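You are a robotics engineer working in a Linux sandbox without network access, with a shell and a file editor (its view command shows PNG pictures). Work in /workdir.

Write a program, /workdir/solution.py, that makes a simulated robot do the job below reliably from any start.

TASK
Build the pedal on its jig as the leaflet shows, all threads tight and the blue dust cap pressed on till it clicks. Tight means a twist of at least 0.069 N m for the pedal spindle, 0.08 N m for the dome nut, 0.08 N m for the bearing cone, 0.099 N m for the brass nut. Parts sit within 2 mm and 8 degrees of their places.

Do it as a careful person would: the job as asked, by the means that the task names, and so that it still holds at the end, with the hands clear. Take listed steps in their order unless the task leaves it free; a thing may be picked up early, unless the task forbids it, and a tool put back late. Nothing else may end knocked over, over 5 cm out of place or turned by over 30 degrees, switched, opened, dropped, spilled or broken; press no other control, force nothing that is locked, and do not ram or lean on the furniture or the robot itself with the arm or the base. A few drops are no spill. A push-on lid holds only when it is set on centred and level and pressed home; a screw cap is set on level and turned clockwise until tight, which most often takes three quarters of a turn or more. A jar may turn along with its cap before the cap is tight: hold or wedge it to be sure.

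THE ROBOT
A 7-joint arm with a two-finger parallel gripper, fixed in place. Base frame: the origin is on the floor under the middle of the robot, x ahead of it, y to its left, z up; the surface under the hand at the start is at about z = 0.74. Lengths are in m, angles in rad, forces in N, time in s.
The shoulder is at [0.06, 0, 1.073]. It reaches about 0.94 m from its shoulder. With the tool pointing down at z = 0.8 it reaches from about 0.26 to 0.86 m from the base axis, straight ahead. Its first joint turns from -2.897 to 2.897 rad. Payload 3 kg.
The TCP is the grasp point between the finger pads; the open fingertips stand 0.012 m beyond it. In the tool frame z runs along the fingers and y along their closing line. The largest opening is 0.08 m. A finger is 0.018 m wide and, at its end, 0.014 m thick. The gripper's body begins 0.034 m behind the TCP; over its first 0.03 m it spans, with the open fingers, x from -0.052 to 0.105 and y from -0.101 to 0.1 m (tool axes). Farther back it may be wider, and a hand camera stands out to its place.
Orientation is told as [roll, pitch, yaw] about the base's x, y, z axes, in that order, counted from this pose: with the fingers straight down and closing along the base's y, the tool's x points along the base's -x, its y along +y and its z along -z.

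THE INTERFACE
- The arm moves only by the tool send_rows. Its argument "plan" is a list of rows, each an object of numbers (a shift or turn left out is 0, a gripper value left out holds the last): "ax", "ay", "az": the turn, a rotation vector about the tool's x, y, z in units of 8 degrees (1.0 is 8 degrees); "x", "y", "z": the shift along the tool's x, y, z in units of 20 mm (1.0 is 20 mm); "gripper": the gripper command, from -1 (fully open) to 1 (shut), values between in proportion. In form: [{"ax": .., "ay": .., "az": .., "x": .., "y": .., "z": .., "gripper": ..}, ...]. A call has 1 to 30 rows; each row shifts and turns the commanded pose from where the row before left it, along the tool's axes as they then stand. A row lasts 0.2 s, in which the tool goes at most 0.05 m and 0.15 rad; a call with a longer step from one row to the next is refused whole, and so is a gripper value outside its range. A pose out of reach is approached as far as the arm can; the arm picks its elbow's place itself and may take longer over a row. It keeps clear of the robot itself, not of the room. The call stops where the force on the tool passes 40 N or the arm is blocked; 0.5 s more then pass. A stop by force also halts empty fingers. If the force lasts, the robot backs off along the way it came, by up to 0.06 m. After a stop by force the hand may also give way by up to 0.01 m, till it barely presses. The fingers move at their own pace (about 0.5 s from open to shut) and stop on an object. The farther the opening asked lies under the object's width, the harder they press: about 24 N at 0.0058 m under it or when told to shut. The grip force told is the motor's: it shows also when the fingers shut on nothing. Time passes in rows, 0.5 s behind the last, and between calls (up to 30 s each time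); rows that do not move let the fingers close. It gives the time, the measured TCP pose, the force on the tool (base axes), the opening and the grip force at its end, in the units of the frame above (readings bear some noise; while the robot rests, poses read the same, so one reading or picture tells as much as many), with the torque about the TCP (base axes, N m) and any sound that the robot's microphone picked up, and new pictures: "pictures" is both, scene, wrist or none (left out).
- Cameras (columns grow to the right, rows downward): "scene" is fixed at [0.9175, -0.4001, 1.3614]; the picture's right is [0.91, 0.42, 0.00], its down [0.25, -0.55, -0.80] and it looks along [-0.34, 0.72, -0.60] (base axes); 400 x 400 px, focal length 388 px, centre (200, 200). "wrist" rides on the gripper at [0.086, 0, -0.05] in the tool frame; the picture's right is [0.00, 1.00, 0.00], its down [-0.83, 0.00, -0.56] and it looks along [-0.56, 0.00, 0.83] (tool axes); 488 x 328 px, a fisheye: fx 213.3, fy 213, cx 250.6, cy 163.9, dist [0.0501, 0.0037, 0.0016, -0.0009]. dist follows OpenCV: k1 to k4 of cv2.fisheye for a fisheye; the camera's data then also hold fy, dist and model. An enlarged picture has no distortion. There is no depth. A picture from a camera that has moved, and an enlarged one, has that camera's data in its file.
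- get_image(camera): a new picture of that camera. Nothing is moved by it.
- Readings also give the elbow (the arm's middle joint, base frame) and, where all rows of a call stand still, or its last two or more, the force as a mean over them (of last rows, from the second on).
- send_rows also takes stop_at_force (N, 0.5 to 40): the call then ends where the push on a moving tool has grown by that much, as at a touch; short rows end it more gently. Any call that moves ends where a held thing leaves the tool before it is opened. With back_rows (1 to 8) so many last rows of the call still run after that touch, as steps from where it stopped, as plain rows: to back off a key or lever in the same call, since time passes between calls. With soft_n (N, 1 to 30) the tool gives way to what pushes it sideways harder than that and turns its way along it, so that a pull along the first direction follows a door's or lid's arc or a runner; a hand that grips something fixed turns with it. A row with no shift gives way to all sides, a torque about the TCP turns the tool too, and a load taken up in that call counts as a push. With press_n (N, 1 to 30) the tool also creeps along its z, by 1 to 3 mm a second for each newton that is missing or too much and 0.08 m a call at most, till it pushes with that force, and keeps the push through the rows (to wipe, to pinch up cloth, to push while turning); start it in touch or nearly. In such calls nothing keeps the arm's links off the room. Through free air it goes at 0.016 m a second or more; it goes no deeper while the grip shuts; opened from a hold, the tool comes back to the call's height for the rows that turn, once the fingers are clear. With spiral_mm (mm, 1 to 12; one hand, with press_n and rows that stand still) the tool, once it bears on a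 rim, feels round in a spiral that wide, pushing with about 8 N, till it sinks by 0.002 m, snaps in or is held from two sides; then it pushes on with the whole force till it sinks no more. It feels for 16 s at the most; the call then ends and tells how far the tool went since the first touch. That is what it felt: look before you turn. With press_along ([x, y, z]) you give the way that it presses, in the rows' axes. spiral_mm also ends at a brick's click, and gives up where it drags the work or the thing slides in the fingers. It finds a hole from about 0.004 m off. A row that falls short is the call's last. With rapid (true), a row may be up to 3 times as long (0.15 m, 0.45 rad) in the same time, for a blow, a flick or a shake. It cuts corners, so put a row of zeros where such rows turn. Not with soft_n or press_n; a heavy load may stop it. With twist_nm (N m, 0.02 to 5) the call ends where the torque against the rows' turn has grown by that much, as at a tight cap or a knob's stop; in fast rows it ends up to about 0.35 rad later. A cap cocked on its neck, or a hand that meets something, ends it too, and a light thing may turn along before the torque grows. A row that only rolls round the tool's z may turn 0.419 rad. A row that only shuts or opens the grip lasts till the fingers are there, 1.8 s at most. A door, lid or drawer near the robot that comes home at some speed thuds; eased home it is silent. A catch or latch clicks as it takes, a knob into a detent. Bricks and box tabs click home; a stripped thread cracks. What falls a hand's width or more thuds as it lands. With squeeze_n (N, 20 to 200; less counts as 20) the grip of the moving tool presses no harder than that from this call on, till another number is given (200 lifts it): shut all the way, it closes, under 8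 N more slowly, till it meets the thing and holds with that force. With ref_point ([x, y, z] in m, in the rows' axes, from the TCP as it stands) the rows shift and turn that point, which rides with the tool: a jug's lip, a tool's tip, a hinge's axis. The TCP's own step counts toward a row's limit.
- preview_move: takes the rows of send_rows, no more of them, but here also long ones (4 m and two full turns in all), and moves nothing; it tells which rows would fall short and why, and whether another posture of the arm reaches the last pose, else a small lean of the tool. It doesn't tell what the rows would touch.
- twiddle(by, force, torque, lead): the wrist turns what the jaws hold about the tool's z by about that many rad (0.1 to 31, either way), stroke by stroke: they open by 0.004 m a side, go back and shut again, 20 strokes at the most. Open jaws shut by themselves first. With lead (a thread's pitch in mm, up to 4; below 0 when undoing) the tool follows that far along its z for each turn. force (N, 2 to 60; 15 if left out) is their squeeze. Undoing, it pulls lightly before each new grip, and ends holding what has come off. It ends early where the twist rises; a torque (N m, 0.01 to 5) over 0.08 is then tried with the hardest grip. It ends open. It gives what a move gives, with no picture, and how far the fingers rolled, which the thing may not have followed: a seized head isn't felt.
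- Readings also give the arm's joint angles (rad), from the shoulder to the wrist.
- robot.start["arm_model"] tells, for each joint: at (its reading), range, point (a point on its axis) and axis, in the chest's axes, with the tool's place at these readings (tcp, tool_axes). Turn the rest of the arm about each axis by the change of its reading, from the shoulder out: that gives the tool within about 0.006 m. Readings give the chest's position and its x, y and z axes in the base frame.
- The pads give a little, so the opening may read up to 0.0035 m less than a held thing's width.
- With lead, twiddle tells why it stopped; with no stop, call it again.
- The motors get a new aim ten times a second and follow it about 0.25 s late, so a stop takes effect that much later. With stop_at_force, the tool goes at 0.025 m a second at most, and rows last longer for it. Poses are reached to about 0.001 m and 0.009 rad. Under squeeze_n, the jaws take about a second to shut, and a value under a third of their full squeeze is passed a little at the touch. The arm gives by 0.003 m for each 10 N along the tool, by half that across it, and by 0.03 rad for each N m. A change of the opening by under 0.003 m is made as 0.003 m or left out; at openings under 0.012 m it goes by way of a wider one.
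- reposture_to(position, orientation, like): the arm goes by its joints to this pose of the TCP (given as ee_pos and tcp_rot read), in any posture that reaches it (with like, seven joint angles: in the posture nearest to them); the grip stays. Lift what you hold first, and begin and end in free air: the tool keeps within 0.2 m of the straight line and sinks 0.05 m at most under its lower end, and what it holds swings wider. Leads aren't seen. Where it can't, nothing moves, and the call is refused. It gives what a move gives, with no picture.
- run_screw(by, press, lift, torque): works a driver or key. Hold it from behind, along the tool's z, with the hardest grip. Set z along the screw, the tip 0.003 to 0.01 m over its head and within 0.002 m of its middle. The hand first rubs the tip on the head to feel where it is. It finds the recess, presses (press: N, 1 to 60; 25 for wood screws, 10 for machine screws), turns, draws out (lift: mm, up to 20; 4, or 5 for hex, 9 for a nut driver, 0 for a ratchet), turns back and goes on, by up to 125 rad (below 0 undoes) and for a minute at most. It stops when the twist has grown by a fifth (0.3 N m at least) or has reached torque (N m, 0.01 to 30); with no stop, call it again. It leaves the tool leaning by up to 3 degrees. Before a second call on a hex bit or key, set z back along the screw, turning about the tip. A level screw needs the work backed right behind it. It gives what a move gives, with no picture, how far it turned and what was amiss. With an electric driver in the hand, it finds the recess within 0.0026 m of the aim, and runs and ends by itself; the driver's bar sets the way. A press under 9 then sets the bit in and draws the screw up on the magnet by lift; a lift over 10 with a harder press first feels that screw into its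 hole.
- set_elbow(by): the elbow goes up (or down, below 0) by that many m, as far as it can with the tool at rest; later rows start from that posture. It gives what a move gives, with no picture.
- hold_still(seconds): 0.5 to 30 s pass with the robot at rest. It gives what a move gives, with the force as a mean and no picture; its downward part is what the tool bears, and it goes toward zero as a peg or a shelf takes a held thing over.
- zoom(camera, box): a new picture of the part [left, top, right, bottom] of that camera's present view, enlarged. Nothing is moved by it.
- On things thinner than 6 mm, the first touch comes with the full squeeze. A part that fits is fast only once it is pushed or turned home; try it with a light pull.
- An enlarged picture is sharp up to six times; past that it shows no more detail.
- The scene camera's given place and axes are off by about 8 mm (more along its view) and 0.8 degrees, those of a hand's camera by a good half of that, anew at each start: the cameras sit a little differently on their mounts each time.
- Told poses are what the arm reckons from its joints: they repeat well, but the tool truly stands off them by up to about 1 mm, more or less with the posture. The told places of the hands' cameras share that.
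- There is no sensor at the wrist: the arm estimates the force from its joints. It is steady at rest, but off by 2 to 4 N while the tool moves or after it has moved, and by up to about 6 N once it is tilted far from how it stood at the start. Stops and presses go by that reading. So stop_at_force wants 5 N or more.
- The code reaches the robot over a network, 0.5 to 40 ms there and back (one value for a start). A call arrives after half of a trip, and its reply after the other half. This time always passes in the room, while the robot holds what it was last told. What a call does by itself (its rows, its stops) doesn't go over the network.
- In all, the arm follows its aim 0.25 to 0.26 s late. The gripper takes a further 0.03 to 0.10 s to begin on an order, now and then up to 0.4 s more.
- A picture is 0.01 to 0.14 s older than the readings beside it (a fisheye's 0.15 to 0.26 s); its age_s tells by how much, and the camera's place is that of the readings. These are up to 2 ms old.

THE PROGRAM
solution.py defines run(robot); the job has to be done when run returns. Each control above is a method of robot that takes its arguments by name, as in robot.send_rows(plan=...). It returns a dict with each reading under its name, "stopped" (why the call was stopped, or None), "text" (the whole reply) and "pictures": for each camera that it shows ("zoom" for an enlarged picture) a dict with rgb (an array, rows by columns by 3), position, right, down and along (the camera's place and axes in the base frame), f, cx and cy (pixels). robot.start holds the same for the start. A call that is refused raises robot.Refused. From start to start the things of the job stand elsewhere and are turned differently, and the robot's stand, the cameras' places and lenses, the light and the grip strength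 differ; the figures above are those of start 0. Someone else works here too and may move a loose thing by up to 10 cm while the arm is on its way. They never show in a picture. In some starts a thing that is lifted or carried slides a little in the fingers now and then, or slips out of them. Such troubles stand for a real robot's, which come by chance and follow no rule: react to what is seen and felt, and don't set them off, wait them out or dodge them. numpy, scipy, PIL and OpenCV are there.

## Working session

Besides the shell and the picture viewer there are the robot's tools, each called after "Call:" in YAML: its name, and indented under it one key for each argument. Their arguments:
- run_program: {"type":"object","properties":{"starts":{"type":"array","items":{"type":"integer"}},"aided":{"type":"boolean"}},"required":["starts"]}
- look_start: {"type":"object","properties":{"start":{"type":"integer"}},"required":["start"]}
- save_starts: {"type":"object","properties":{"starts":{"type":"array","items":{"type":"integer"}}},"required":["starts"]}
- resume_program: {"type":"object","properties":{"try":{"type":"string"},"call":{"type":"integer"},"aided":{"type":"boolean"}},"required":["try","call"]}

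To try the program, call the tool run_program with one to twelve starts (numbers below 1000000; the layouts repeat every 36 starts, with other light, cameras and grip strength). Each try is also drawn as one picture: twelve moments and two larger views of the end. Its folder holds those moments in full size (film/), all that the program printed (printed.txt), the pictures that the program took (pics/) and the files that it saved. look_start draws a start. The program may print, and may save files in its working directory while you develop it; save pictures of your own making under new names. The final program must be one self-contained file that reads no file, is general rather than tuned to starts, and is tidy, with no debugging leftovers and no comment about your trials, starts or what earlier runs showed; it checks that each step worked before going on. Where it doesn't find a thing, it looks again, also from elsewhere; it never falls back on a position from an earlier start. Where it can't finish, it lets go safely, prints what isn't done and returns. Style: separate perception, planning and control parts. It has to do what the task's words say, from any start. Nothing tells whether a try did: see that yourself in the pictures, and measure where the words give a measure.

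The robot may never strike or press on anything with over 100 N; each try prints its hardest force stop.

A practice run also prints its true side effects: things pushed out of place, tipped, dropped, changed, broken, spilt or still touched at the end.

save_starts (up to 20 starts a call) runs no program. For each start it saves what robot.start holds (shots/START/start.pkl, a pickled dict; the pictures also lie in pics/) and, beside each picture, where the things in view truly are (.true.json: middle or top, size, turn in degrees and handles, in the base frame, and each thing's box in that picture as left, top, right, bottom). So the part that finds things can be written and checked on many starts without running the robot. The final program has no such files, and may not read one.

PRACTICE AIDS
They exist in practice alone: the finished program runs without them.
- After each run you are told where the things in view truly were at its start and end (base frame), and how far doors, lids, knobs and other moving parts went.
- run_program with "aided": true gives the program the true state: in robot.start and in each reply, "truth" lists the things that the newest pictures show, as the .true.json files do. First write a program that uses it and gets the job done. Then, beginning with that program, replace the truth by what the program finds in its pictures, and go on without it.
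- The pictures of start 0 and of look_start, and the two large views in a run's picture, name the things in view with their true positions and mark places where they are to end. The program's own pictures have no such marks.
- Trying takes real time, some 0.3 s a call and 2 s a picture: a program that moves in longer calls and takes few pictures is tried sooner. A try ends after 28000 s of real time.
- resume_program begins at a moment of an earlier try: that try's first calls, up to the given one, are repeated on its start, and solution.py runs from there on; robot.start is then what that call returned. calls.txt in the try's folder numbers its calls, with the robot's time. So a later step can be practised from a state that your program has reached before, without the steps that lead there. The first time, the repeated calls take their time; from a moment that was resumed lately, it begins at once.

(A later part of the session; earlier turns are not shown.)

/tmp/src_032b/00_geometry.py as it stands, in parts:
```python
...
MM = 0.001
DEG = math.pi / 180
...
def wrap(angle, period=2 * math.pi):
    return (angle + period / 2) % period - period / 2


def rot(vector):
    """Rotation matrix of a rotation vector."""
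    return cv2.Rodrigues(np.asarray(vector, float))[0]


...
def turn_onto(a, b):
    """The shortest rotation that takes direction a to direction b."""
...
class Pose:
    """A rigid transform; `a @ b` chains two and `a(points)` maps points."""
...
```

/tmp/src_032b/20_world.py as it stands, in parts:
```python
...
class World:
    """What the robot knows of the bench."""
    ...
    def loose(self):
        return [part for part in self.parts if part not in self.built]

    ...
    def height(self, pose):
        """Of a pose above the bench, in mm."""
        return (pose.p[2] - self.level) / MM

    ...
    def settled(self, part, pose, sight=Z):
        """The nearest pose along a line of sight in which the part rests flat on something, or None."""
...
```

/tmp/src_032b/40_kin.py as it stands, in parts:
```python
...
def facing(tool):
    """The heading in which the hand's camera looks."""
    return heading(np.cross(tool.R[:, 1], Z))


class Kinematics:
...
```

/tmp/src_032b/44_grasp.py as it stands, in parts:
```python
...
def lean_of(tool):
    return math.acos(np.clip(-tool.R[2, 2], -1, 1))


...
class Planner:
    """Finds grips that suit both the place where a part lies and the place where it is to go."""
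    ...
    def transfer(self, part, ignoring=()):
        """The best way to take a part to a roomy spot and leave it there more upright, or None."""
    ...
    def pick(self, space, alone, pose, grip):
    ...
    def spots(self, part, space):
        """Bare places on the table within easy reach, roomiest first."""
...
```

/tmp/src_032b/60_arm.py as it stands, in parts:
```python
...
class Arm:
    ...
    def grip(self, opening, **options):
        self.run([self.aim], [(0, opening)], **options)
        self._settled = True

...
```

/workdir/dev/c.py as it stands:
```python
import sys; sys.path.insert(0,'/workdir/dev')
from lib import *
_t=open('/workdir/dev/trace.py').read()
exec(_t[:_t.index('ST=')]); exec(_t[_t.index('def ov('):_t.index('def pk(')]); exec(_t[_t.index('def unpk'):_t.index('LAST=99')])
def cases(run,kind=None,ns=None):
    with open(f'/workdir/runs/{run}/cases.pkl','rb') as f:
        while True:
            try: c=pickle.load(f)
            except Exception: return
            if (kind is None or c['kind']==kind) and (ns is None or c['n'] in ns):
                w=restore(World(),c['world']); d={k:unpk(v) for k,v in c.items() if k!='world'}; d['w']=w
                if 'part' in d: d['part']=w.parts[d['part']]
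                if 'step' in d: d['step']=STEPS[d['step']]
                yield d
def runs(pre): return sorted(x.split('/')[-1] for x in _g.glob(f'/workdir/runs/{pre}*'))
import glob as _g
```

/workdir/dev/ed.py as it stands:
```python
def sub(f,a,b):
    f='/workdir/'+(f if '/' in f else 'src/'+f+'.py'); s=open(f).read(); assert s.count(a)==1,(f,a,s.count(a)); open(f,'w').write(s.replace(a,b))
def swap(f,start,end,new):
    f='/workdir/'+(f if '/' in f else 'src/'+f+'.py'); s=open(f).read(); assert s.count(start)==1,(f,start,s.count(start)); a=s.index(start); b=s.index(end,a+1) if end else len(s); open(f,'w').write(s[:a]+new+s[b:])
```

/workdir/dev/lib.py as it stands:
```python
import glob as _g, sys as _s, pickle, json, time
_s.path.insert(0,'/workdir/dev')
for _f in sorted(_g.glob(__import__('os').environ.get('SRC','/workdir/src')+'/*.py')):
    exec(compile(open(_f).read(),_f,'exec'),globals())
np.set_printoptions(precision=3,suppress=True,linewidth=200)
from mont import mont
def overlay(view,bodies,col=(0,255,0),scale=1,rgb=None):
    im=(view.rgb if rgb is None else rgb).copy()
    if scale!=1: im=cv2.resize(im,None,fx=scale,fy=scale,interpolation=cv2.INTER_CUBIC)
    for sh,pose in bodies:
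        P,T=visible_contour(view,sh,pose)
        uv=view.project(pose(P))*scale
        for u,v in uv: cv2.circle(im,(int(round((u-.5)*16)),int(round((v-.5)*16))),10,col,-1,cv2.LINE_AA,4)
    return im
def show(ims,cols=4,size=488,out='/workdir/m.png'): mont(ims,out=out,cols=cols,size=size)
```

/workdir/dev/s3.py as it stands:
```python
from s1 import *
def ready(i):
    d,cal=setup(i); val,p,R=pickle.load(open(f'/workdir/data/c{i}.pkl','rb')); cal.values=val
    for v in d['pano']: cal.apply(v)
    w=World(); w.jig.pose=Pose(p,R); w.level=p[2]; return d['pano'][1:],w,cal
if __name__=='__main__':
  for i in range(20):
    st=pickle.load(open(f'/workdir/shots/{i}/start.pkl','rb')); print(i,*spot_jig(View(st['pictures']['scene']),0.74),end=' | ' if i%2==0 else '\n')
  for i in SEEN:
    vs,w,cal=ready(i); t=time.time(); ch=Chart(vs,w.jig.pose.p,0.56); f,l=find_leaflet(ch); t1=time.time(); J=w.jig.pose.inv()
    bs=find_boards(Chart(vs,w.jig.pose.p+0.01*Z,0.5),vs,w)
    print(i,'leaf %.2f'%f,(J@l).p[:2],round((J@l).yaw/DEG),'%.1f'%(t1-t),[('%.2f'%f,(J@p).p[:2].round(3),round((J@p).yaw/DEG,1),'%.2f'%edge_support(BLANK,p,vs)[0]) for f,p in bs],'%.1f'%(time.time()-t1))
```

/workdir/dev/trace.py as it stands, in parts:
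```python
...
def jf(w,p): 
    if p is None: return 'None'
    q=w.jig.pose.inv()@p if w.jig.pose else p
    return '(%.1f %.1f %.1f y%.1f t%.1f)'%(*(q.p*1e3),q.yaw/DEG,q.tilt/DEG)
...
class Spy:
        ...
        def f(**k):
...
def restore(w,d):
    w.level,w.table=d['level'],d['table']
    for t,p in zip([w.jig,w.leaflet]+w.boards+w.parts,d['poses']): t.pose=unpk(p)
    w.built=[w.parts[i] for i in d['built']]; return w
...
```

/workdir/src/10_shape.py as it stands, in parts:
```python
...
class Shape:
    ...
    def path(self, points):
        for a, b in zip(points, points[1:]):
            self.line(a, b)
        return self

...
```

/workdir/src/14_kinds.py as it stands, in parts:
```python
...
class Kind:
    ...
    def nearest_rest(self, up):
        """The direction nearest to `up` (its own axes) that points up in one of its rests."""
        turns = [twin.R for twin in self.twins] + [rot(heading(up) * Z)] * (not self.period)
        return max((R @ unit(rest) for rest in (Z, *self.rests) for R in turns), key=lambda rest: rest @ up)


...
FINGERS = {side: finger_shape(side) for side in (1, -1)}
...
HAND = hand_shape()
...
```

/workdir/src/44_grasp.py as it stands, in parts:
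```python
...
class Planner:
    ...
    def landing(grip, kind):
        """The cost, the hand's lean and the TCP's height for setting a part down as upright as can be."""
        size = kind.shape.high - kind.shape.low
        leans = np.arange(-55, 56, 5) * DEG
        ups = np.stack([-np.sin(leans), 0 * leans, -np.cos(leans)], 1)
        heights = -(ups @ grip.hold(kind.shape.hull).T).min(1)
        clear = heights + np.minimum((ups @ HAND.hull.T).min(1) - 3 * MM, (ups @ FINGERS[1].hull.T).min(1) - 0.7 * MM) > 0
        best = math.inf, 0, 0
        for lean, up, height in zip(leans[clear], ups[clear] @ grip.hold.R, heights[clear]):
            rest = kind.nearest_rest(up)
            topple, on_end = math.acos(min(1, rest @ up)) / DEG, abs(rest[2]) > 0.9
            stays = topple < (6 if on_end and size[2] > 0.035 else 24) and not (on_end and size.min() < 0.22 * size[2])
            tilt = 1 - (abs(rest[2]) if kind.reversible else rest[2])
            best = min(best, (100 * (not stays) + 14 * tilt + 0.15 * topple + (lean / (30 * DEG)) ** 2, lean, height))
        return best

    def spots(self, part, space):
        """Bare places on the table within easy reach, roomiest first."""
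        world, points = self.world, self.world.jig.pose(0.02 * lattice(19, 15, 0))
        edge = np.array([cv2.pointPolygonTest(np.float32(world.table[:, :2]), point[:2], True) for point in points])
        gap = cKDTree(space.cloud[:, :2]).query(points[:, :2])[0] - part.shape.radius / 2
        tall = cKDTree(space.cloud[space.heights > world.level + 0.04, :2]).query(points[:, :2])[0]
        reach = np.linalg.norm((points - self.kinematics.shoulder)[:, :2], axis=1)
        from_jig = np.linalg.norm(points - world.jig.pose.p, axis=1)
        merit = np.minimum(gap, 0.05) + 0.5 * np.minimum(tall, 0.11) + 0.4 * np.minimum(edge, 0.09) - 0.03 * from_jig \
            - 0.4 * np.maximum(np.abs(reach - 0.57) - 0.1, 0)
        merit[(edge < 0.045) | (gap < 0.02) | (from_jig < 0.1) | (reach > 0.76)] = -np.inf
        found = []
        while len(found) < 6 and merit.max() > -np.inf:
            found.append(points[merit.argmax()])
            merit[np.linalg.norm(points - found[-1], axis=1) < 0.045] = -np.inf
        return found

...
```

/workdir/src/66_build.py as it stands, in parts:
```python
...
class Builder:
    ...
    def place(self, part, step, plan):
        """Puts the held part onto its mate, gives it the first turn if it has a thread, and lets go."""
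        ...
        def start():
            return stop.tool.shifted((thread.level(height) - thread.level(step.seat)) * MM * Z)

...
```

```bash
cd /workdir; cat src/00_geometry.py src/42_space.py; sed -n 1,200p src/40_kin.py
```

```text
"""Builds the block pedal on its jig.

The file has four parts: models (shapes of the parts, the fixtures and the hand), perception
(model-based vision with the wrist camera), planning (kinematics, clearance, grasps) and
control (motions and the steps of the leaflet).
"""
import copy
import functools
import itertools
import math
import operator
from dataclasses import dataclass

import cv2
import numpy as np
from scipy.spatial import ConvexHull, cKDTree
from scipy.spatial.transform import Rotation

MM = 0.001
DEG = math.pi / 180
X, Y, Z = np.eye(3)
rating = operator.itemgetter(0)     # sorts tuples that begin with a score or a cost


def unit(v):
    v = np.asarray(v, float)
    return v / np.maximum(np.linalg.norm(v, axis=-1, keepdims=True), 1e-12)


def wrap(angle, period=2 * math.pi):
    return (angle + period / 2) % period - period / 2


def rot(vector):
    """Rotation matrix of a rotation vector."""
    return cv2.Rodrigues(np.asarray(vector, float))[0]


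def rotvec(matrix):
    return Rotation.from_matrix(matrix).as_rotvec()


def turn_onto(a, b):
    """The shortest rotation that takes direction a to direction b."""
    a, b = unit(a), unit(b)
    axis = np.cross(a, b)
    if np.linalg.norm(axis) < 1e-9:
        axis = np.cross(a, X if abs(a[0]) < 0.9 else Y)
    return rot(unit(axis) * math.atan2(np.linalg.norm(np.cross(a, b)), a @ b))


def heading(v):
    return math.atan2(v[1], v[0])


def along(angle):
    return np.array([math.cos(angle), math.sin(angle), 0.0])


class Pose:
    """A rigid transform; `a @ b` chains two and `a(points)` maps points."""

    def __init__(self, p=(0, 0, 0), R=None):
        self.p = np.array(p, float)
        self.R = np.eye(3) if R is None else np.array(R, float)

    def __matmul__(self, other):
        return Pose(self.R @ other.p + self.p, self.R @ other.R)

    def __call__(self, points):
        return np.asarray(points) @ self.R.T + self.p

    def inv(self):
        return Pose(-self.R.T @ self.p, self.R.T)

    def shifted(self, by):
        return Pose(self.p + by, self.R)

    def turned(self, vector, about=None):
        """Turned by a rotation vector (outer axes) about a point, by default its origin."""
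        about = self.p if about is None else about
        R = rot(vector)
        return Pose(about + R @ (self.p - about), R @ self.R)

    def toward(self, other, share):
        return Pose(self.p + share * (other.p - self.p), self.R @ rot(share * rotvec(self.R.T @ other.R)))

    def gap(self, other):
        """Distance and angle to another pose."""
        return np.linalg.norm(self.p - other.p), np.linalg.norm(rotvec(self.R.T @ other.R))

    @property
    def yaw(self):
        return heading(self.R[:, 0])

    @property
    def tilt(self):
        return math.acos(np.clip(self.R[2, 2], -1, 1))


def upright(p, yaw=0.0):
    return Pose(p, rot(yaw * Z))


def between(start, end, step, turn):
    """Poses on the straight way to `end`, at most `step` and `turn` apart."""
    distance, angle = start.gap(end)
    n = max(1, math.ceil(max(distance / step, angle / turn) - 1e-9))
    return [start.toward(end, (i + 1) / n) for i in range(n)]


def descent(top, goal):
    """Poses that lead down to the goal, slowly over the last stretch."""
    near = goal.toward(top, min(1, 0.05 / max(top.gap(goal)[0], MM)))
    return between(top, near, 0.03, 0.13) + between(near, goal, 0.01, 0.13)


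class Space:
    """The bench as an obstacle to the hand, the arm and what the hand holds."""

    def __init__(self, world, kinematics, bodies):
        self.world, self.kinematics = world, kinematics
        self.bodies = bodies
        self.ceiling = world.level + 0.45
        cloud = np.vstack([np.zeros((0, 3))] + [pose(shape.skin) for shape, pose in bodies])
        self.cloud = cloud[np.argsort(cloud[:, 2])]
        self.heights = self.cloud[:, 2].copy()

    def touches(self, shape, pose, margin, floor_margin=None):
        corners = pose(shape.hull)
        low, high = corners.min(0) - margin, corners.max(0) + margin
        if low[2] < self.world.level + 0.015:
            if (corners[:, 2] - self.world.floor(corners)).min() < (margin if floor_margin is None else floor_margin):
                return True
        near = self.cloud[slice(*np.searchsorted(self.heights, [low[2], high[2]]))]
        near = near[(near[:, 0] > low[0]) & (near[:, 0] < high[0])]
        near = (near[(near[:, 1] > low[1]) & (near[:, 1] < high[1])] - pose.p) @ pose.R
        near = near[((near > shape.low - margin) & (near < shape.high + margin)).all(1)]
        return len(near) > 0 and shape.distance(near).min() < margin

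    def hand_fits(self, tool, opening, margin=MM):
        """Whether the fingers keep the margin, and the rest of the hand a little more."""
        floor_margin = margin if margin > 4 * MM else min(0.55 * margin, 0.9 * MM)
        return not (any(self.touches(FINGERS[side], tool @ Pose(side * opening / 2 * Y), margin, floor_margin)
                        for side in FINGERS) or self.touches(HAND, tool, margin + 1.5 * MM))

    def arm_fits(self, joints):
        points, _, tool = self.kinematics.chain(joints)
        elbow, wrist, flange = points[3], points[5], tool([0, 0, -0.207])
        for a, b, radius in ((elbow, wrist, 0.085), (wrist, flange, 0.07)):
            lowest = min(a[2], b[2]) - radius
            near = self.cloud[np.searchsorted(self.heights, lowest):] - a
            share = np.clip(near @ (b - a) / ((b - a) @ (b - a)), 0, 1)
            if lowest < self.world.level or (np.linalg.norm(near - np.outer(share, b - a), axis=1) < radius).any():
                return False
        return True

    def posture(self, tool):
        """A posture that reaches the pose with the arm clear of everything, or None."""
        joints = self.kinematics.posture(tool)
        return joints if joints is not None and self.arm_fits(joints) else None

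    def passable(self, tool, openings, load, margin):
        """`load` is the shape and the hold of what the hand carries, or None."""
        return (all(self.hand_fits(tool, opening, margin) for opening in openings)
                and not (load and self.touches(load[0], tool @ load[1], 0.7 * margin)))

    def route(self, start, joints, goal, goal_joints, openings, load):
        """The poses that lead up, those that lead across as low as is safe, and those that lead down to the goal."""
        turn, change = wrap(facing(goal) - facing(start)), goal_joints - joints
        turn += 2 * math.pi * round((change[0] + change[2] - change[6] - turn) / (2 * math.pi))
        unturned = Pose(goal.p, rot(-turn * Z) @ goal.R)
        distance, angle = start.gap(unturned)
        sweep = np.linalg.norm((goal.p - start.p)[:2]) + 0.12 * (abs(turn) + angle)
        margin = np.clip(0.3 * sweep, MM, 12 * MM)

        def crossing(height, shares):
            rise = np.maximum(height - np.array([start.p[2], goal.p[2]]), 0)
            return [start.toward(unturned, s).turned(s * turn * Z).shifted(rise @ [1 - s, s] * Z) for s in shares]

        for height in np.arange(min(start.p[2], goal.p[2]), max(goal.p[2], start.p[2], self.ceiling) + 0.01, 0.01):
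            if all(self.passable(tool, openings, load, margin) for tool in crossing(height, steps(sweep, 0.015))):
                break
        across = crossing(height, steps(max(distance / 0.036, (abs(turn) + angle) / 0.135), 1))
        up = between(start, across[0], 0.03, 1) + across[:1] if height > start.p[2] else []
        return up, across[1:], across[-1:] + descent(across[-1], goal) if height > goal.p[2] else []

    def swing(self, start, joints, goal, openings, load):
        """A pose above the start from which the joints can turn freely to a posture above the goal, and that posture."""
        found = None
        for height in np.arange(max(start.p[2], goal.p[2]), max(goal.p[2], start.p[2], self.ceiling) + 0.02, 0.02):
            first, last = (pose.shifted((height - pose.p[2]) * Z) for pose in (start, goal))
            rising, end = self.kinematics.follow(joints, between(start, first, 0.04, 1)), self.posture(last)
            if rising is None or end is None:
                continue
            found = first, end
            change = end - rising[-1]
            tools = (self.kinematics.chain(rising[-1] + s * change)[2] for s in steps(np.abs(change).max(), 0.06))
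            if all(self.passable(tool.shifted(-0.02 * Z), openings, load, 0.025) for tool in tools):
                return found
        return found if found and found[0].p[2] > self.ceiling - 0.05 else None

# ----------------------------------------------------------------------------------------------
# Planning
# ----------------------------------------------------------------------------------------------

DOWN = np.diag([-1.0, 1.0, -1.0])


def tool_axes(yaw, lean=0.0):
    """The tool's axes with the camera facing `yaw` and the fingers leaning that way by `lean`."""
    return rot(yaw * Z) @ rot(-lean * Y) @ DOWN


def facing(tool):
    """The heading in which the hand's camera looks."""
    return heading(np.cross(tool.R[:, 1], Z))


class Kinematics:
    def __init__(self, start):
        model = start['arm_model']
        chest = Pose(start['chest position'], np.array(start['chest axes'], float).T)
        self.zero = np.array(model['at'], float)
        self.low, self.high = (np.array(model['range'], float) + [0.06, -0.06]).T
        self.low[3] = max(self.low[3], 0.56)
        self.points = chest(np.array(model['point'], float))
        self.directions = unit(np.array(model['axis'], float)) @ chest.R.T
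        self.tool = chest @ Pose(model['tcp'], Rotation.from_matrix(np.array(model['tool_axes']).T).as_matrix())
        self.shoulder = self.points[0]

    def chain(self, joints):
        """Point and direction of each joint's axis, and the tool's pose."""
        R, p = np.eye(3), np.zeros(3)
        points, axes = np.empty((7, 3)), np.empty((7, 3))
        for i, angle in enumerate(joints - self.zero):
            points[i], axes[i] = R @ self.points[i] + p, R @ self.directions[i]
            R = R @ rot(self.directions[i] * angle)
            p = points[i] - R @ self.points[i]
        return points, axes, Pose(p, R) @ self.tool

    def axes(self, joints):
        return self.chain(joints)[:2]

    def solve(self, target, seed, tidy=0.0, rounds=40):
        """Joint angles near the seed that reach the target, or None. `tidy` pulls the elbow upright."""
        q = np.array(seed, float)
        low, high = np.minimum(self.low, q), np.maximum(self.high, q)
        for i in range(rounds):
            points, axes, tool = self.chain(q)
            error = np.r_[target.p - tool.p, 0.3 * cv2.Rodrigues(target.R @ tool.R.T)[0].ravel()]
            pull = np.zeros(7)
            pull[2] = -tidy * q[2] if i < 10 else 0
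            if error @ error < 1e-8 and abs(pull[2]) < 0.01:
                return q
            J = np.vstack([np.cross(axes, tool.p - points).T, 0.3 * axes.T])
            for _ in range(3):
                inverse = J.T @ np.linalg.inv(J @ J.T + 1e-4 * np.eye(6))
                step = inverse @ (error - J @ pull) + pull
                stuck = ((q <= low) & (step < 0)) | ((q >= high) & (step > 0))
                if not stuck.any():
                    break
                J[:, stuck], pull[stuck] = 0, 0
            q = np.clip(q + step * min(1, 0.5 / max(np.abs(step).max(), 1e-9)), low, high)
        return None

    def within_reach(self, target):
        """A quick test that is a little too generous."""
        flange = target.p - 0.207 * target.R[:, 2] - self.shoulder
        axial = flange @ target.R[:, 2]
        return math.hypot(axial, math.sqrt(max(flange @ flange - axial ** 2, 0)) - 0.088) < 0.7185

    def posture(self, target):
        """An elbow-up posture for the target, or None."""
        if not self.within_reach(target):
            return None
        wrist = target.p - 0.207 * target.R[:, 2] - self.shoulder
        bearing, span = heading(wrist), np.clip(np.hypot(*wrist[:2]), 0.35, 0.8)
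        lift, bend = np.interp(span, [0.4, 0.6, 0.8], [0.1, 0.55, 1.2]), np.interp(span, [0.4, 0.6, 0.8], [2.5, 1.9, 0.7])
        roll = wrap(bearing - facing(target) + 0.785) - 0.785
        for swing in (0.0, 0.8, -0.8):
            seed = np.clip([bearing - swing, lift, swing, bend, 0, math.pi - lift - bend, roll], self.low, self.high)
            q = self.solve(target, seed, 0.5 if swing == 0 else 0.0)
            if q is not None:
                return q
        return None

    def follow(self, joints, poses):
        """The postures in which the arm passes through the poses, or None if it cannot."""
        postures = []
        for pose in poses:
            q = self.solve(pose, joints, rounds=12)
            if q is None or np.abs(q - joints).max() > 0.7:
                return None
            postures.append(q)
            joints = q
        return postures
```

```bash
cd /workdir; cat dev/p1.py; cat dev/s4.py | head -40; grep -n "dome\|TROUBLE\|STEP" runs/033_start88/log.txt | cut -c1-170 | head -60
```

```text
from s4 import *
import sys
def desc(w,p):
    if p is None: return 'NONE'
    g=p.grip; f=lambda t:'f%d l%d'%(wrap(facing(t)-w.jig.pose.yaw)/DEG,np.sign(-t.R[2,0])*lean_of(t)/DEG)
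    return 'c%.1f w%.0f pad%s pick %s o%.0f > %s z%.0f o%.0f'%(p.cost,g.width*1e3,np.round(g.hold(g.contact)[::2]*1e3).astype(int),f(p.pick.tool),p.pick.opening*1e3,f(p.place.tool),w.height(p.place.tool@g.hold),p.place.opening*1e3)
def move(w,pl,part):
    t=time.time(); p=pl.transfer(part); print('   T',part.name,'tilt %d'%(part.pose.tilt/DEG),desc(w,p),'%.1fs'%(time.time()-t))
    if p is None:
        o=pl.obstacle(part)
        return o and move(w,pl,o)
    if p: part.pose=w.settled(part,p.place.tool@p.grip.hold) or p.place.tool@p.grip.hold
    return p
if __name__=='__main__':
 for i in list(map(int,sys.argv[2:])) or SEEN:
    vs,w,cal=loadw(i); pl=Planner(w,cal.kinematics); print('==',i); T=time.time()
    for p in w.parts:
        s=w.settled(p,p.pose)
        if s and s.gap(p.pose)[1]<(20 if p.shape.radius<0.02 else 6 if p.name=='cup plate' else 3)*DEG: p.pose=s
    for r in range(4):
        t=time.time(); A=pl.awkward(); print('  awkward',[p.name for p in A],'%.1fs'%(time.time()-t))
        if not [p for p in A if move(w,pl,p)]: break
    for k,st in enumerate(STEPS):
        part=w.part_for(st)
        if st.better: t=time.time(); print('   better',desc(w,pl.fitting(part,st.better)),'%.1fs'%(time.time()-t))
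        for n in range(3):
            t=time.time(); p=pl.fitting(part,st,EASY); t=time.time()-t
            if p is None or p.cost>float(sys.argv[1]) or t>2: print('  ',k,st.part,'tilt %d'%(part.pose.tilt/DEG),desc(w,p),'%.1fs'%t)
            if p or not move(w,pl,part): break
        part.pose=w.seat(st); w.built.append(part)
    print('   total %.0f s'%(time.time()-T))
from s3 import *
NAME={'red seal ring':'seal','ball cage':'cage','pedal barrel':'barrel','rubber block':'block','amber reflector':'reflector','cone washer':'washer','pedal spindle':'spindle','bearing cone':'cone','blue dust cap':'cap'}
def err(i,part,pose):
    c=pose(part.shape.centre); T=[t for t in truth(i) if NAME.get(t['name'],t['name'])==part.name]
    if not T: return 'none'
    t=min(T,key=lambda t:np.linalg.norm(c-t['centre'])); return '%s tilt %d/%d'%(np.round((c-t['centre'])*1e3).astype(int),pose.tilt/DEG,t['tilt'])
def fixtures(i):
    vs,w,cal=ready(i); ch=Chart(vs,w.jig.pose.p,0.56); w.table=ch.table(); w.leaflet.pose=find_leaflet(ch,vs); assert find_boards(w,vs); return vs,w,cal
if __name__=='__main__':
  res={}
  for i in SEEN:
    vs,w,cal=fixtures(i); t=time.time(); line=[]
    for k,p in enumerate(w.parts):
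        b,at=p.home; G=[b.pose@Pose(at,R) for R in attitudes(p.kind,[Z])]
        s,pose=search(p.kind,vs,G,3*MM,w.bodies([b])); loc=b.pose.inv()@pose
        res.setdefault((k,p.name),[]).append((s,*((loc(p.shape.centre)-p.shape.centre)*1e3),loc.tilt/DEG,wrap(loc.yaw/DEG,p.kind.period or 1)))
    print(i,'%.1f'%(time.time()-t),end='; ')
  print()
  for k,l in res.items():
    l=np.array(l); print(k,np.round(l[:,0],2),np.round(np.median(l[:,1:],0),1),np.round(l[:,1:].std(0),1))
def loadw(i):
    vs,w,cal=fixtures(i)
    for t,x in zip([w.jig,w.leaflet]+w.boards+w.parts,pickle.load(open(f'/workdir/data/w{i}.pkl','rb'))): t.pose=Pose(*x) if x else None
    find_clutter(w,vs); return vs,w,cal
2:  42  56 survey #1 25.6s rod plate (-47.9 -114.8 0.2 y173.3 t0.3); cap (-33.1 -174.6 -1.0 y44.8 t1.3); block (207.2 -180.2 67.6 y93.7 t179.5); block None; dome nut (5.9
4:  83  79 awkward ['block', 'dome nut', 'dome nut']
7: 119  88 TROUBLE the block lies otherwise than it seemed o35.3 F0.1
9: 120  89 awkward ['block', 'dome nut', 'dome nut']
19: 166 122  look #9 dome nut s0.83 flat (5.8 53.8 0.0 y74.8 t0.2) moved 2.1 0.3s
20: 166 122  plan transfer dome nut c2.4 w11 pad[0 8] pick f104 l-5 o19 > f105 l-5 z0 o21 0.4s
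27: 196 146  look #12 dome nut s0.79 flat (159.5 -179.4 0.2 y-164.6 t0.1) moved 0.2 0.3s
28: 202 149  look #13 dome nut s0.80 flat (99.2 -160.2 5.7 y159.0 t90.1) moved 1.0 0.3s
29: 202 149  plan transfer dome nut c15.8 w13 pad[0 8] pick f115 l0 o23 > f81 l0 z6 o23 0.5s
36: 234 173  look #16 dome nut s0.84 flat (79.2 -186.0 5.7 y-54.2 t90.1) moved 0.7 0.3s
37: 234 173  plan transfer dome nut c15.8 w13 pad[0 8] pick f81 l0 o23 > f81 l0 z6 o23 0.2s
38: 234 173 awkward ['dome nut']
39: 238 176  look #17 dome nut s0.81 flat (79.6 -185.7 5.7 y-66.5 t90.1) moved 0.5 0.3s
40: 238 176  plan transfer dome nut c15.8 w13 pad[0 8] pick f81 l0 o23 > f81 l0 z6 o23 0.3s
47: 271 201  look #20 dome nut s0.82 flat (78.8 -185.1 5.7 y-58.9 t90.1) moved 0.6 0.3s
48: 271 201  plan transfer dome nut c15.8 w13 pad[0 8] pick f81 l0 o23 > f81 l0 z6 o23 0.2s
49: 271 201 awkward ['dome nut']
50: 276 204  look #21 dome nut s0.82 flat (78.8 -185.1 5.7 y111.8 t90.1) moved 0.1 0.3s
51: 276 204  plan transfer dome nut c15.8 w13 pad[0 8] pick f81 l0 o23 > f81 l0 z6 o23 0.3s
59: 307 226  look #24 dome nut s0.80 flat (78.8 -185.7 5.7 y-75.2 t90.1) moved 0.6 0.3s
60: 307 226  plan transfer dome nut c15.8 w13 pad[0 8] pick f81 l0 o23 > f81 l0 z6 o23 0.2s
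61: 307 226 == STEP 0 spindle real 485 cpu 73
84: 512 303 == STEP 1 seal real 684 cpu 77
96: 561 335 == STEP 2 cage real 738 cpu 81
107: 607 365 == STEP 3 rod plate real 784 cpu 84
118: 659 397 == STEP 4 barrel real 845 cpu 88
130: 708 432 == STEP 5 block real 914 cpu 91
142: 757 465 == STEP 6 block real 993 cpu 96
148: 780 479 TROUBLE there is no way for the arm o25.1 F24.8
152: 796 490 == STEP 6 block real 1042 cpu 99
174: 867 545 == STEP 7 reflector real 1156 cpu 107
187: 918 580 == STEP 8 reflector real 1224 cpu 119
200: 969 616 == STEP 9 cup plate real 1292 cpu 129
211:1009 643 == STEP 10 dome nut real 1338 cpu 132
212:1013 646  look #88 dome nut s0.79 flat (159.4 -179.4 0.2 y-164.6 t0.1) moved 0.1 0.3s
213:1013 646  plan fitting dome nut c0.7 w11 pad[0 8] pick f105 l0 o21 > f-124 l0 z145 o21 0.1s
223:1056 680  line #92 dome nut s0.83 (30.4 -1.1 145.4 y-24.5 t0.1) exp 145.2 1.0s
226:1097 695  line #93 dome nut s0.81 (30.4 -1.3 141.6 y34.4 t0.0) exp 142.4 0.5s
228:1113 702  line #94 dome nut s0.83 (30.6 -1.2 140.3 y34.4 t0.1) exp 140.3 0.4s
235:1186 719  line #95 dome nut s0.80 (30.2 -1.2 139.8 y20.9 t0.1) exp 139.3 1.0s
236:1186 719 == STEP 11 dome nut real 1736 cpu 141
237:1197 723  look #96 dome nut s0.85 flat (78.5 -185.7 5.6 y-4.9 t90.0) moved 0.2 0.2s
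238:1197 723  plan fitting dome nut NONE 0.0s
239:1199 726  look #97 dome nut s0.86 flat (78.6 -185.7 5.6 y178.6 t90.0) moved 0.1 0.2s
240:1199 726  plan transfer dome nut c15.8 w13 pad[0 8] pick f80 l0 o23 > f89 l0 z6 o23 0.6s
247:1230 749  look #100 dome nut s0.90 flat (20.1 -124.6 5.6 y-129.8 t90.1) moved 0.2 0.2s
248:1230 749  plan transfer dome nut c15.8 w13 pad[0 8] pick f89 l0 o23 > f89 l0 z6 o23 0.4s
249:1232 752  look #101 dome nut s0.90 flat (20.2 -124.7 5.6 y-151.6 t90.0) moved 0.0 0.2s
250:1232 752  plan fitting dome nut NONE 0.0s
251:1234 755  look #102 dome nut s0.89 flat (20.2 -124.7 5.6 y-150.6 t90.0) moved 0.0 0.2s
252:1234 755  plan transfer dome nut c15.8 w13 pad[0 8] pick f89 l0 o23 > f89 l0 z6 o23 0.4s
260:1270 780  look #105 dome nut s0.89 flat (19.3 -125.1 5.6 y-152.2 t90.0) moved 0.4 0.2s
261:1270 780  plan transfer dome nut c15.8 w13 pad[0 8] pick f89 l0 o23 > f89 l0 z6 o23 0.4s
262:1272 783  look #106 dome nut s0.89 flat (19.4 -125.0 5.6 y-52.3 t90.0) moved 0.1 0.2s
263:1272 783  plan fitting dome nut NONE 0.5s
264:1275 786  look #107 dome nut s0.88 flat (19.4 -125.0 5.6 y-53.8 t90.0) moved 0.0 0.2s
265:1275 786  plan transfer dome nut c15.8 w13 pad[0 8] pick f89 l0 o23 > f89 l0 z6 o23 0.4s
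272:1312 813  look #110 dome nut s0.89 flat (20.4 -125.3 5.6 y-68.0 t90.0) moved 0.6 0.2s
273:1312 813  plan transfer dome nut c15.8 w13 pad[0 8] pick f89 l0 o23 > f89 l0 z6 o23 0.4s
274:1312 813 TROUBLE there is no way to take the dome nut o80.2 F0.1
```

```bash
cd /workdir/dev; cat > e1.py <<'E'
from ed import *
swap('44_grasp','''        size = kind.shape.high - kind.shape.low
        leans''','''    def spots(''','''        size = kind.shape.high - kind.shape.low
        leans = np.arange(-55, 56, 5) * DEG
        ups = np.stack([-np.sin(leans), 0 * leans, -np.cos(leans)], 1)
        resting = -(ups @ grip.hold(kind.shape.hull).T).min(1)
        lowest = np.minimum((ups @ HAND.hull.T).min(1) - 3 * MM, (ups @ FINGERS[1].hull.T).min(1) - 0.7 * MM)
        drops = np.maximum(-lowest - resting, 0)
        best = math.inf, 0, 0
        for i in np.flatnonzero(drops <= (3 * MM if size[2] < 0.035 else 0)):
            up = ups[i] @ grip.hold.R
            rest = kind.nearest_rest(up)
            topple, on_end = math.acos(min(1, rest @ up)) / DEG, abs(rest[2]) > 0.9
            stays = topple < (6 if on_end and size[2] > 0.035 else 26) and not (on_end and size.min() < 0.22 * size[2])
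            tilt = 1 - (abs(rest[2]) if kind.reversible else rest[2])
            cost = 100 * (not stays) + 17 * tilt + 0.15 * topple + 0.5 * drops[i] / MM + (leans[i] / (30 * DEG)) ** 2
            best = min(best, (cost, leans[i], resting[i] + drops[i]))
        return best

''')
E
python3 e1.py; cat > r1.py <<'E'
from c import *
import sys
def getplanner(run,k):
    d=pickle.load(open(f'/workdir/runs/{run}/s{k}.pkl','rb')); w=restore(World(),d['world'])
    st=pickle.load(open('/workdir/shots/0/start.pkl','rb')); st=dict(st); st['arm_model']=d['start']['arm_model']
    return w,Planner(w,Kinematics(st))
def desc(w,p):
    if p is None: return 'NONE'
    g=p.grip; f=lambda t:'f%d l%d'%(wrap(facing(t)-w.jig.pose.yaw)/DEG,np.sign(-t.R[2,0])*round(lean_of(t)/DEG))
    return 'c%.1f (g%.1f p%.1f s%.1f) w%.0f pad%s pick %s o%.0f > %s z%.1f t%.0f o%.0f'%(p.cost,g.cost,p.pick.cost,p.place.cost,g.width*1e3,np.round(g.hold(g.contact)[::2]*1e3,1),f(p.pick.tool),p.pick.opening*1e3,f(p.place.tool),w.height(p.place.tool@g.hold),(p.place.tool@g.hold).tilt/DEG,p.place.opening*1e3)
if __name__=='__main__':
  for run,k in (('033_start88',0),('033_start88',11),('033_start112',11),('033_start115',11),('033_start112',10),('033_start115',10)):
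    if not os.path.exists(f'/workdir/runs/{run}/s{k}.pkl'): continue
    w,pl=getplanner(run,k)
    for p in w.loose():
        if p.name=='dome nut' and p.pose is not None and p.pose.tilt>1:
            t=time.time(); print(run,k,jf(w,p.pose),desc(w,pl.transfer(p)),'%.1fs'%(time.time()-t))
E
OMP_NUM_THREADS=1 python3 r1.py
```

```text
Traceback (most recent call last):
  File "/workdir/dev/r1.py", line 13, in <module>
    if not os.path.exists(f'/workdir/runs/{run}/s{k}.pkl'): continue
           ^^
NameError: name 'os' is not defined. Did you mean: 'ov'? Or did you forget to import 'os'?
```

```bash
cd /workdir/dev; sed -i 's/^import sys$/import sys,os/' r1.py; OMP_NUM_THREADS=1 python3 r1.py
```

```text
033_start88 0 (78.8 -185.7 5.7 y-75.2 t90.1) c18.8 (g1.8 p0.0 s17.0) w13 pad[0. 8.] pick f81 l0 o23 > f130 l0 z5.9 t90 o23 0.6s
033_start88 11 (78.8 -185.7 5.7 y-75.2 t90.1) c11.4 (g3.5 p2.5 s5.5) w13 pad[-5.   9.3] pick f81 l-40 o23 > f89 l25 z4.5 t25 o23 0.1s
033_start112 10 (-60.5 -125.5 5.6 y179.6 t90.0) c18.9 (g1.8 p0.1 s17.0) w13 pad[0. 8.] pick f83 l0 o23 > f137 l0 z5.8 t90 o23 0.4s
033_start115 10 (-54.6 75.0 4.3 y-98.6 t88.9) c22.0 (g4.5 p0.2 s17.3) w13 pad[ 0.  10.5] pick f-42 l-2 o23 > f-110 l0 z5.8 t90 o23 0.9s
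```

```bash
cd /workdir/dev; cat > r2.py <<'E'
from r1 import *
rng=np.random.default_rng(1)
for run,k in (('033_start88',0),('033_start112',10),('033_start115',10),('033_start110',0)):
    w,pl=getplanner(run,k)
    p=[p for p in w.loose() if p.name=='dome nut' and p.pose is not None]; p=max(p,key=lambda p:p.pose.tilt); p0=p.pose
    for trial in range(4):
        c=p0(p.shape.centre); R=rot(rng.uniform(0,6.3)*Z)@turn_onto(X,Z) if trial else p0.R
        p.pose=w.settled(p,Pose(c-R@p.shape.centre,R))
        print(run,k,trial)
        for i in range(3):
            t=time.time(); plan=pl.transfer(p); print('   ',jf(w,p.pose),desc(w,plan),'%.1fs'%(time.time()-t))
            if plan is None: break
            p.pose=w.settled(p,plan.place.tool@plan.grip.hold)
            if p.pose.tilt<0.1: break
E
OMP_NUM_THREADS=1 python3 r2.py
```

```text
033_start88 0 0
    (78.8 -185.7 5.6 y-56.3 t90.0) c18.8 (g1.8 p0.0 s17.0) w13 pad[0. 8.] pick f81 l0 o23 > f130 l0 z5.9 t90 o23 0.6s
    (-356.1 -124.6 5.4 y-56.3 t90.0) c11.2 (g3.5 p3.6 s4.0) w13 pad[-5.   9.3] pick f130 l-50 o23 > f130 l15 z2.7 t25 o23 0.1s
033_start88 0 1
    (75.8 -184.3 5.6 y123.7 t90.0) c11.5 (g3.5 p2.5 s5.5) w13 pad[-5.   9.3] pick f49 l-40 o23 > f100 l25 z4.6 t25 o23 0.1s
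033_start88 0 2
    (85.0 -176.9 5.6 y123.7 t90.0) c12.3 (g4.5 p0.7 s7.2) w13 pad[ 0.  10.5] pick f27 l15 o23 > f-169 l-50 z3.9 t25 o23 0.1s
033_start88 0 3
    (79.0 -173.8 5.6 y123.7 t90.0) c11.3 (g3.5 p3.7 s4.0) w13 pad[-5.   9.3] pick f-83 l-50 o23 > f130 l15 z2.7 t25 o23 0.2s
033_start112 10 0
    (-60.5 -125.5 5.5 y90.6 t90.0) c18.9 (g1.8 p0.0 s17.0) w13 pad[0. 8.] pick f83 l0 o23 > f137 l0 z5.8 t90 o23 0.4s
    (4.4 -144.1 5.5 y-89.4 t90.0) c12.4 (g4.5 p1.5 s6.4) w13 pad[ 0.  10.5] pick f-42 l20 o23 > f167 l-45 z3.5 t25 o23 0.7s
033_start112 10 1
    (-54.6 -116.7 5.5 y90.6 t90.0) c11.4 (g3.5 p2.5 s5.5) w13 pad[-5.   9.3] pick f-152 l-40 o23 > f77 l25 z4.6 t25 o23 0.1s
033_start112 10 2
    (-65.4 -117.2 5.5 y90.6 t90.0) c11.3 (g3.5 p3.8 s4.0) w13 pad[-5.   9.3] pick f-22 l-50 o23 > f107 l15 z2.6 t25 o23 0.3s
033_start112 10 3
    (-65.6 -121.3 5.5 y90.6 t90.0) c18.9 (g1.8 p0.1 s17.0) w13 pad[0. 8.] pick f-162 l0 o23 > f137 l0 z5.8 t90 o23 0.4s
    (-4.4 -135.9 5.5 y90.6 t90.0) c11.4 (g3.5 p3.1 s4.7) w13 pad[-5.   9.3] pick f-42 l-45 o23 > f107 l20 z3.6 t25 o23 0.4s
033_start115 10 0
    (-54.6 75.0 5.5 y-70.3 t90.0) c20.1 (g1.8 p1.0 s17.3) w13 pad[0. 8.] pick f-42 l0 o19 > f-110 l0 z5.8 t90 o23 1.1s
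    (37.9 -125.6 5.4 y-70.3 t90.0) c14.8 (g5.5 p0.3 s9.0) w13 pad[-5.5 10.3] pick f-110 l10 o23 > f-50 l-55 z4.0 t25 o19 0.3s
033_start115 10 1
    (-61.9 84.4 5.5 y-70.3 t90.0) c23.5 (g4.5 p1.1 s18.0) w13 pad[ 0.  10.5] pick f-61 l-5 o19 > f-147 l-5 z5.8 t90 o19 0.6s
    (-54.9 -96.8 5.5 y109.7 t90.0) c12.3 (g3.5 p3.0 s5.9) w13 pad[-5.   9.3] pick f-147 l-40 o23 > f32 l25 z4.6 t25 o23 0.3s
033_start115 10 2
    (-53.9 75.9 5.5 y-70.3 t90.0) NONE 0.5s
033_start115 10 3
    (-53.3 81.0 5.5 y-70.3 t90.0) NONE 0.6s
033_start110 0 0
    (-47.5 -115.8 -0.0 y51.9 t0.0) c0.3 (g0.3 p0.0 s0.0) w11 pad[0. 8.] pick f81 l0 o21 > f135 l0 z0.3 t0 o21 0.3s
033_start110 0 1
    (-44.0 -110.9 5.5 y-150.2 t90.0) c11.9 (g4.5 p1.0 s6.4) w13 pad[ 0.  10.5] pick f54 l20 o23 > f-164 l-45 z3.5 t25 o23 0.1s
033_start110 0 2
    (-43.1 -119.9 5.5 y-150.2 t90.0) c19.4 (g1.8 p0.6 s17.0) w13 pad[0. 8.] pick f-43 l0 o23 > f165 l0 z5.8 t90 o23 0.5s
    (-325.8 -118.5 5.5 y-150.2 t90.0) c14.5 (g5.5 p0.3 s8.7) w13 pad[-5.5 10.3] pick f165 l10 o23 > f-164 l-55 z4.0 t25 o19 0.1s
033_start110 0 3
    (-50.6 -120.9 5.5 y-150.2 t90.0) c11.5 (g3.5 p2.5 s5.5) w13 pad[-5.   9.3] pick f59 l-40 o23 > f105 l25 z4.6 t25 o23 0.1s
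```

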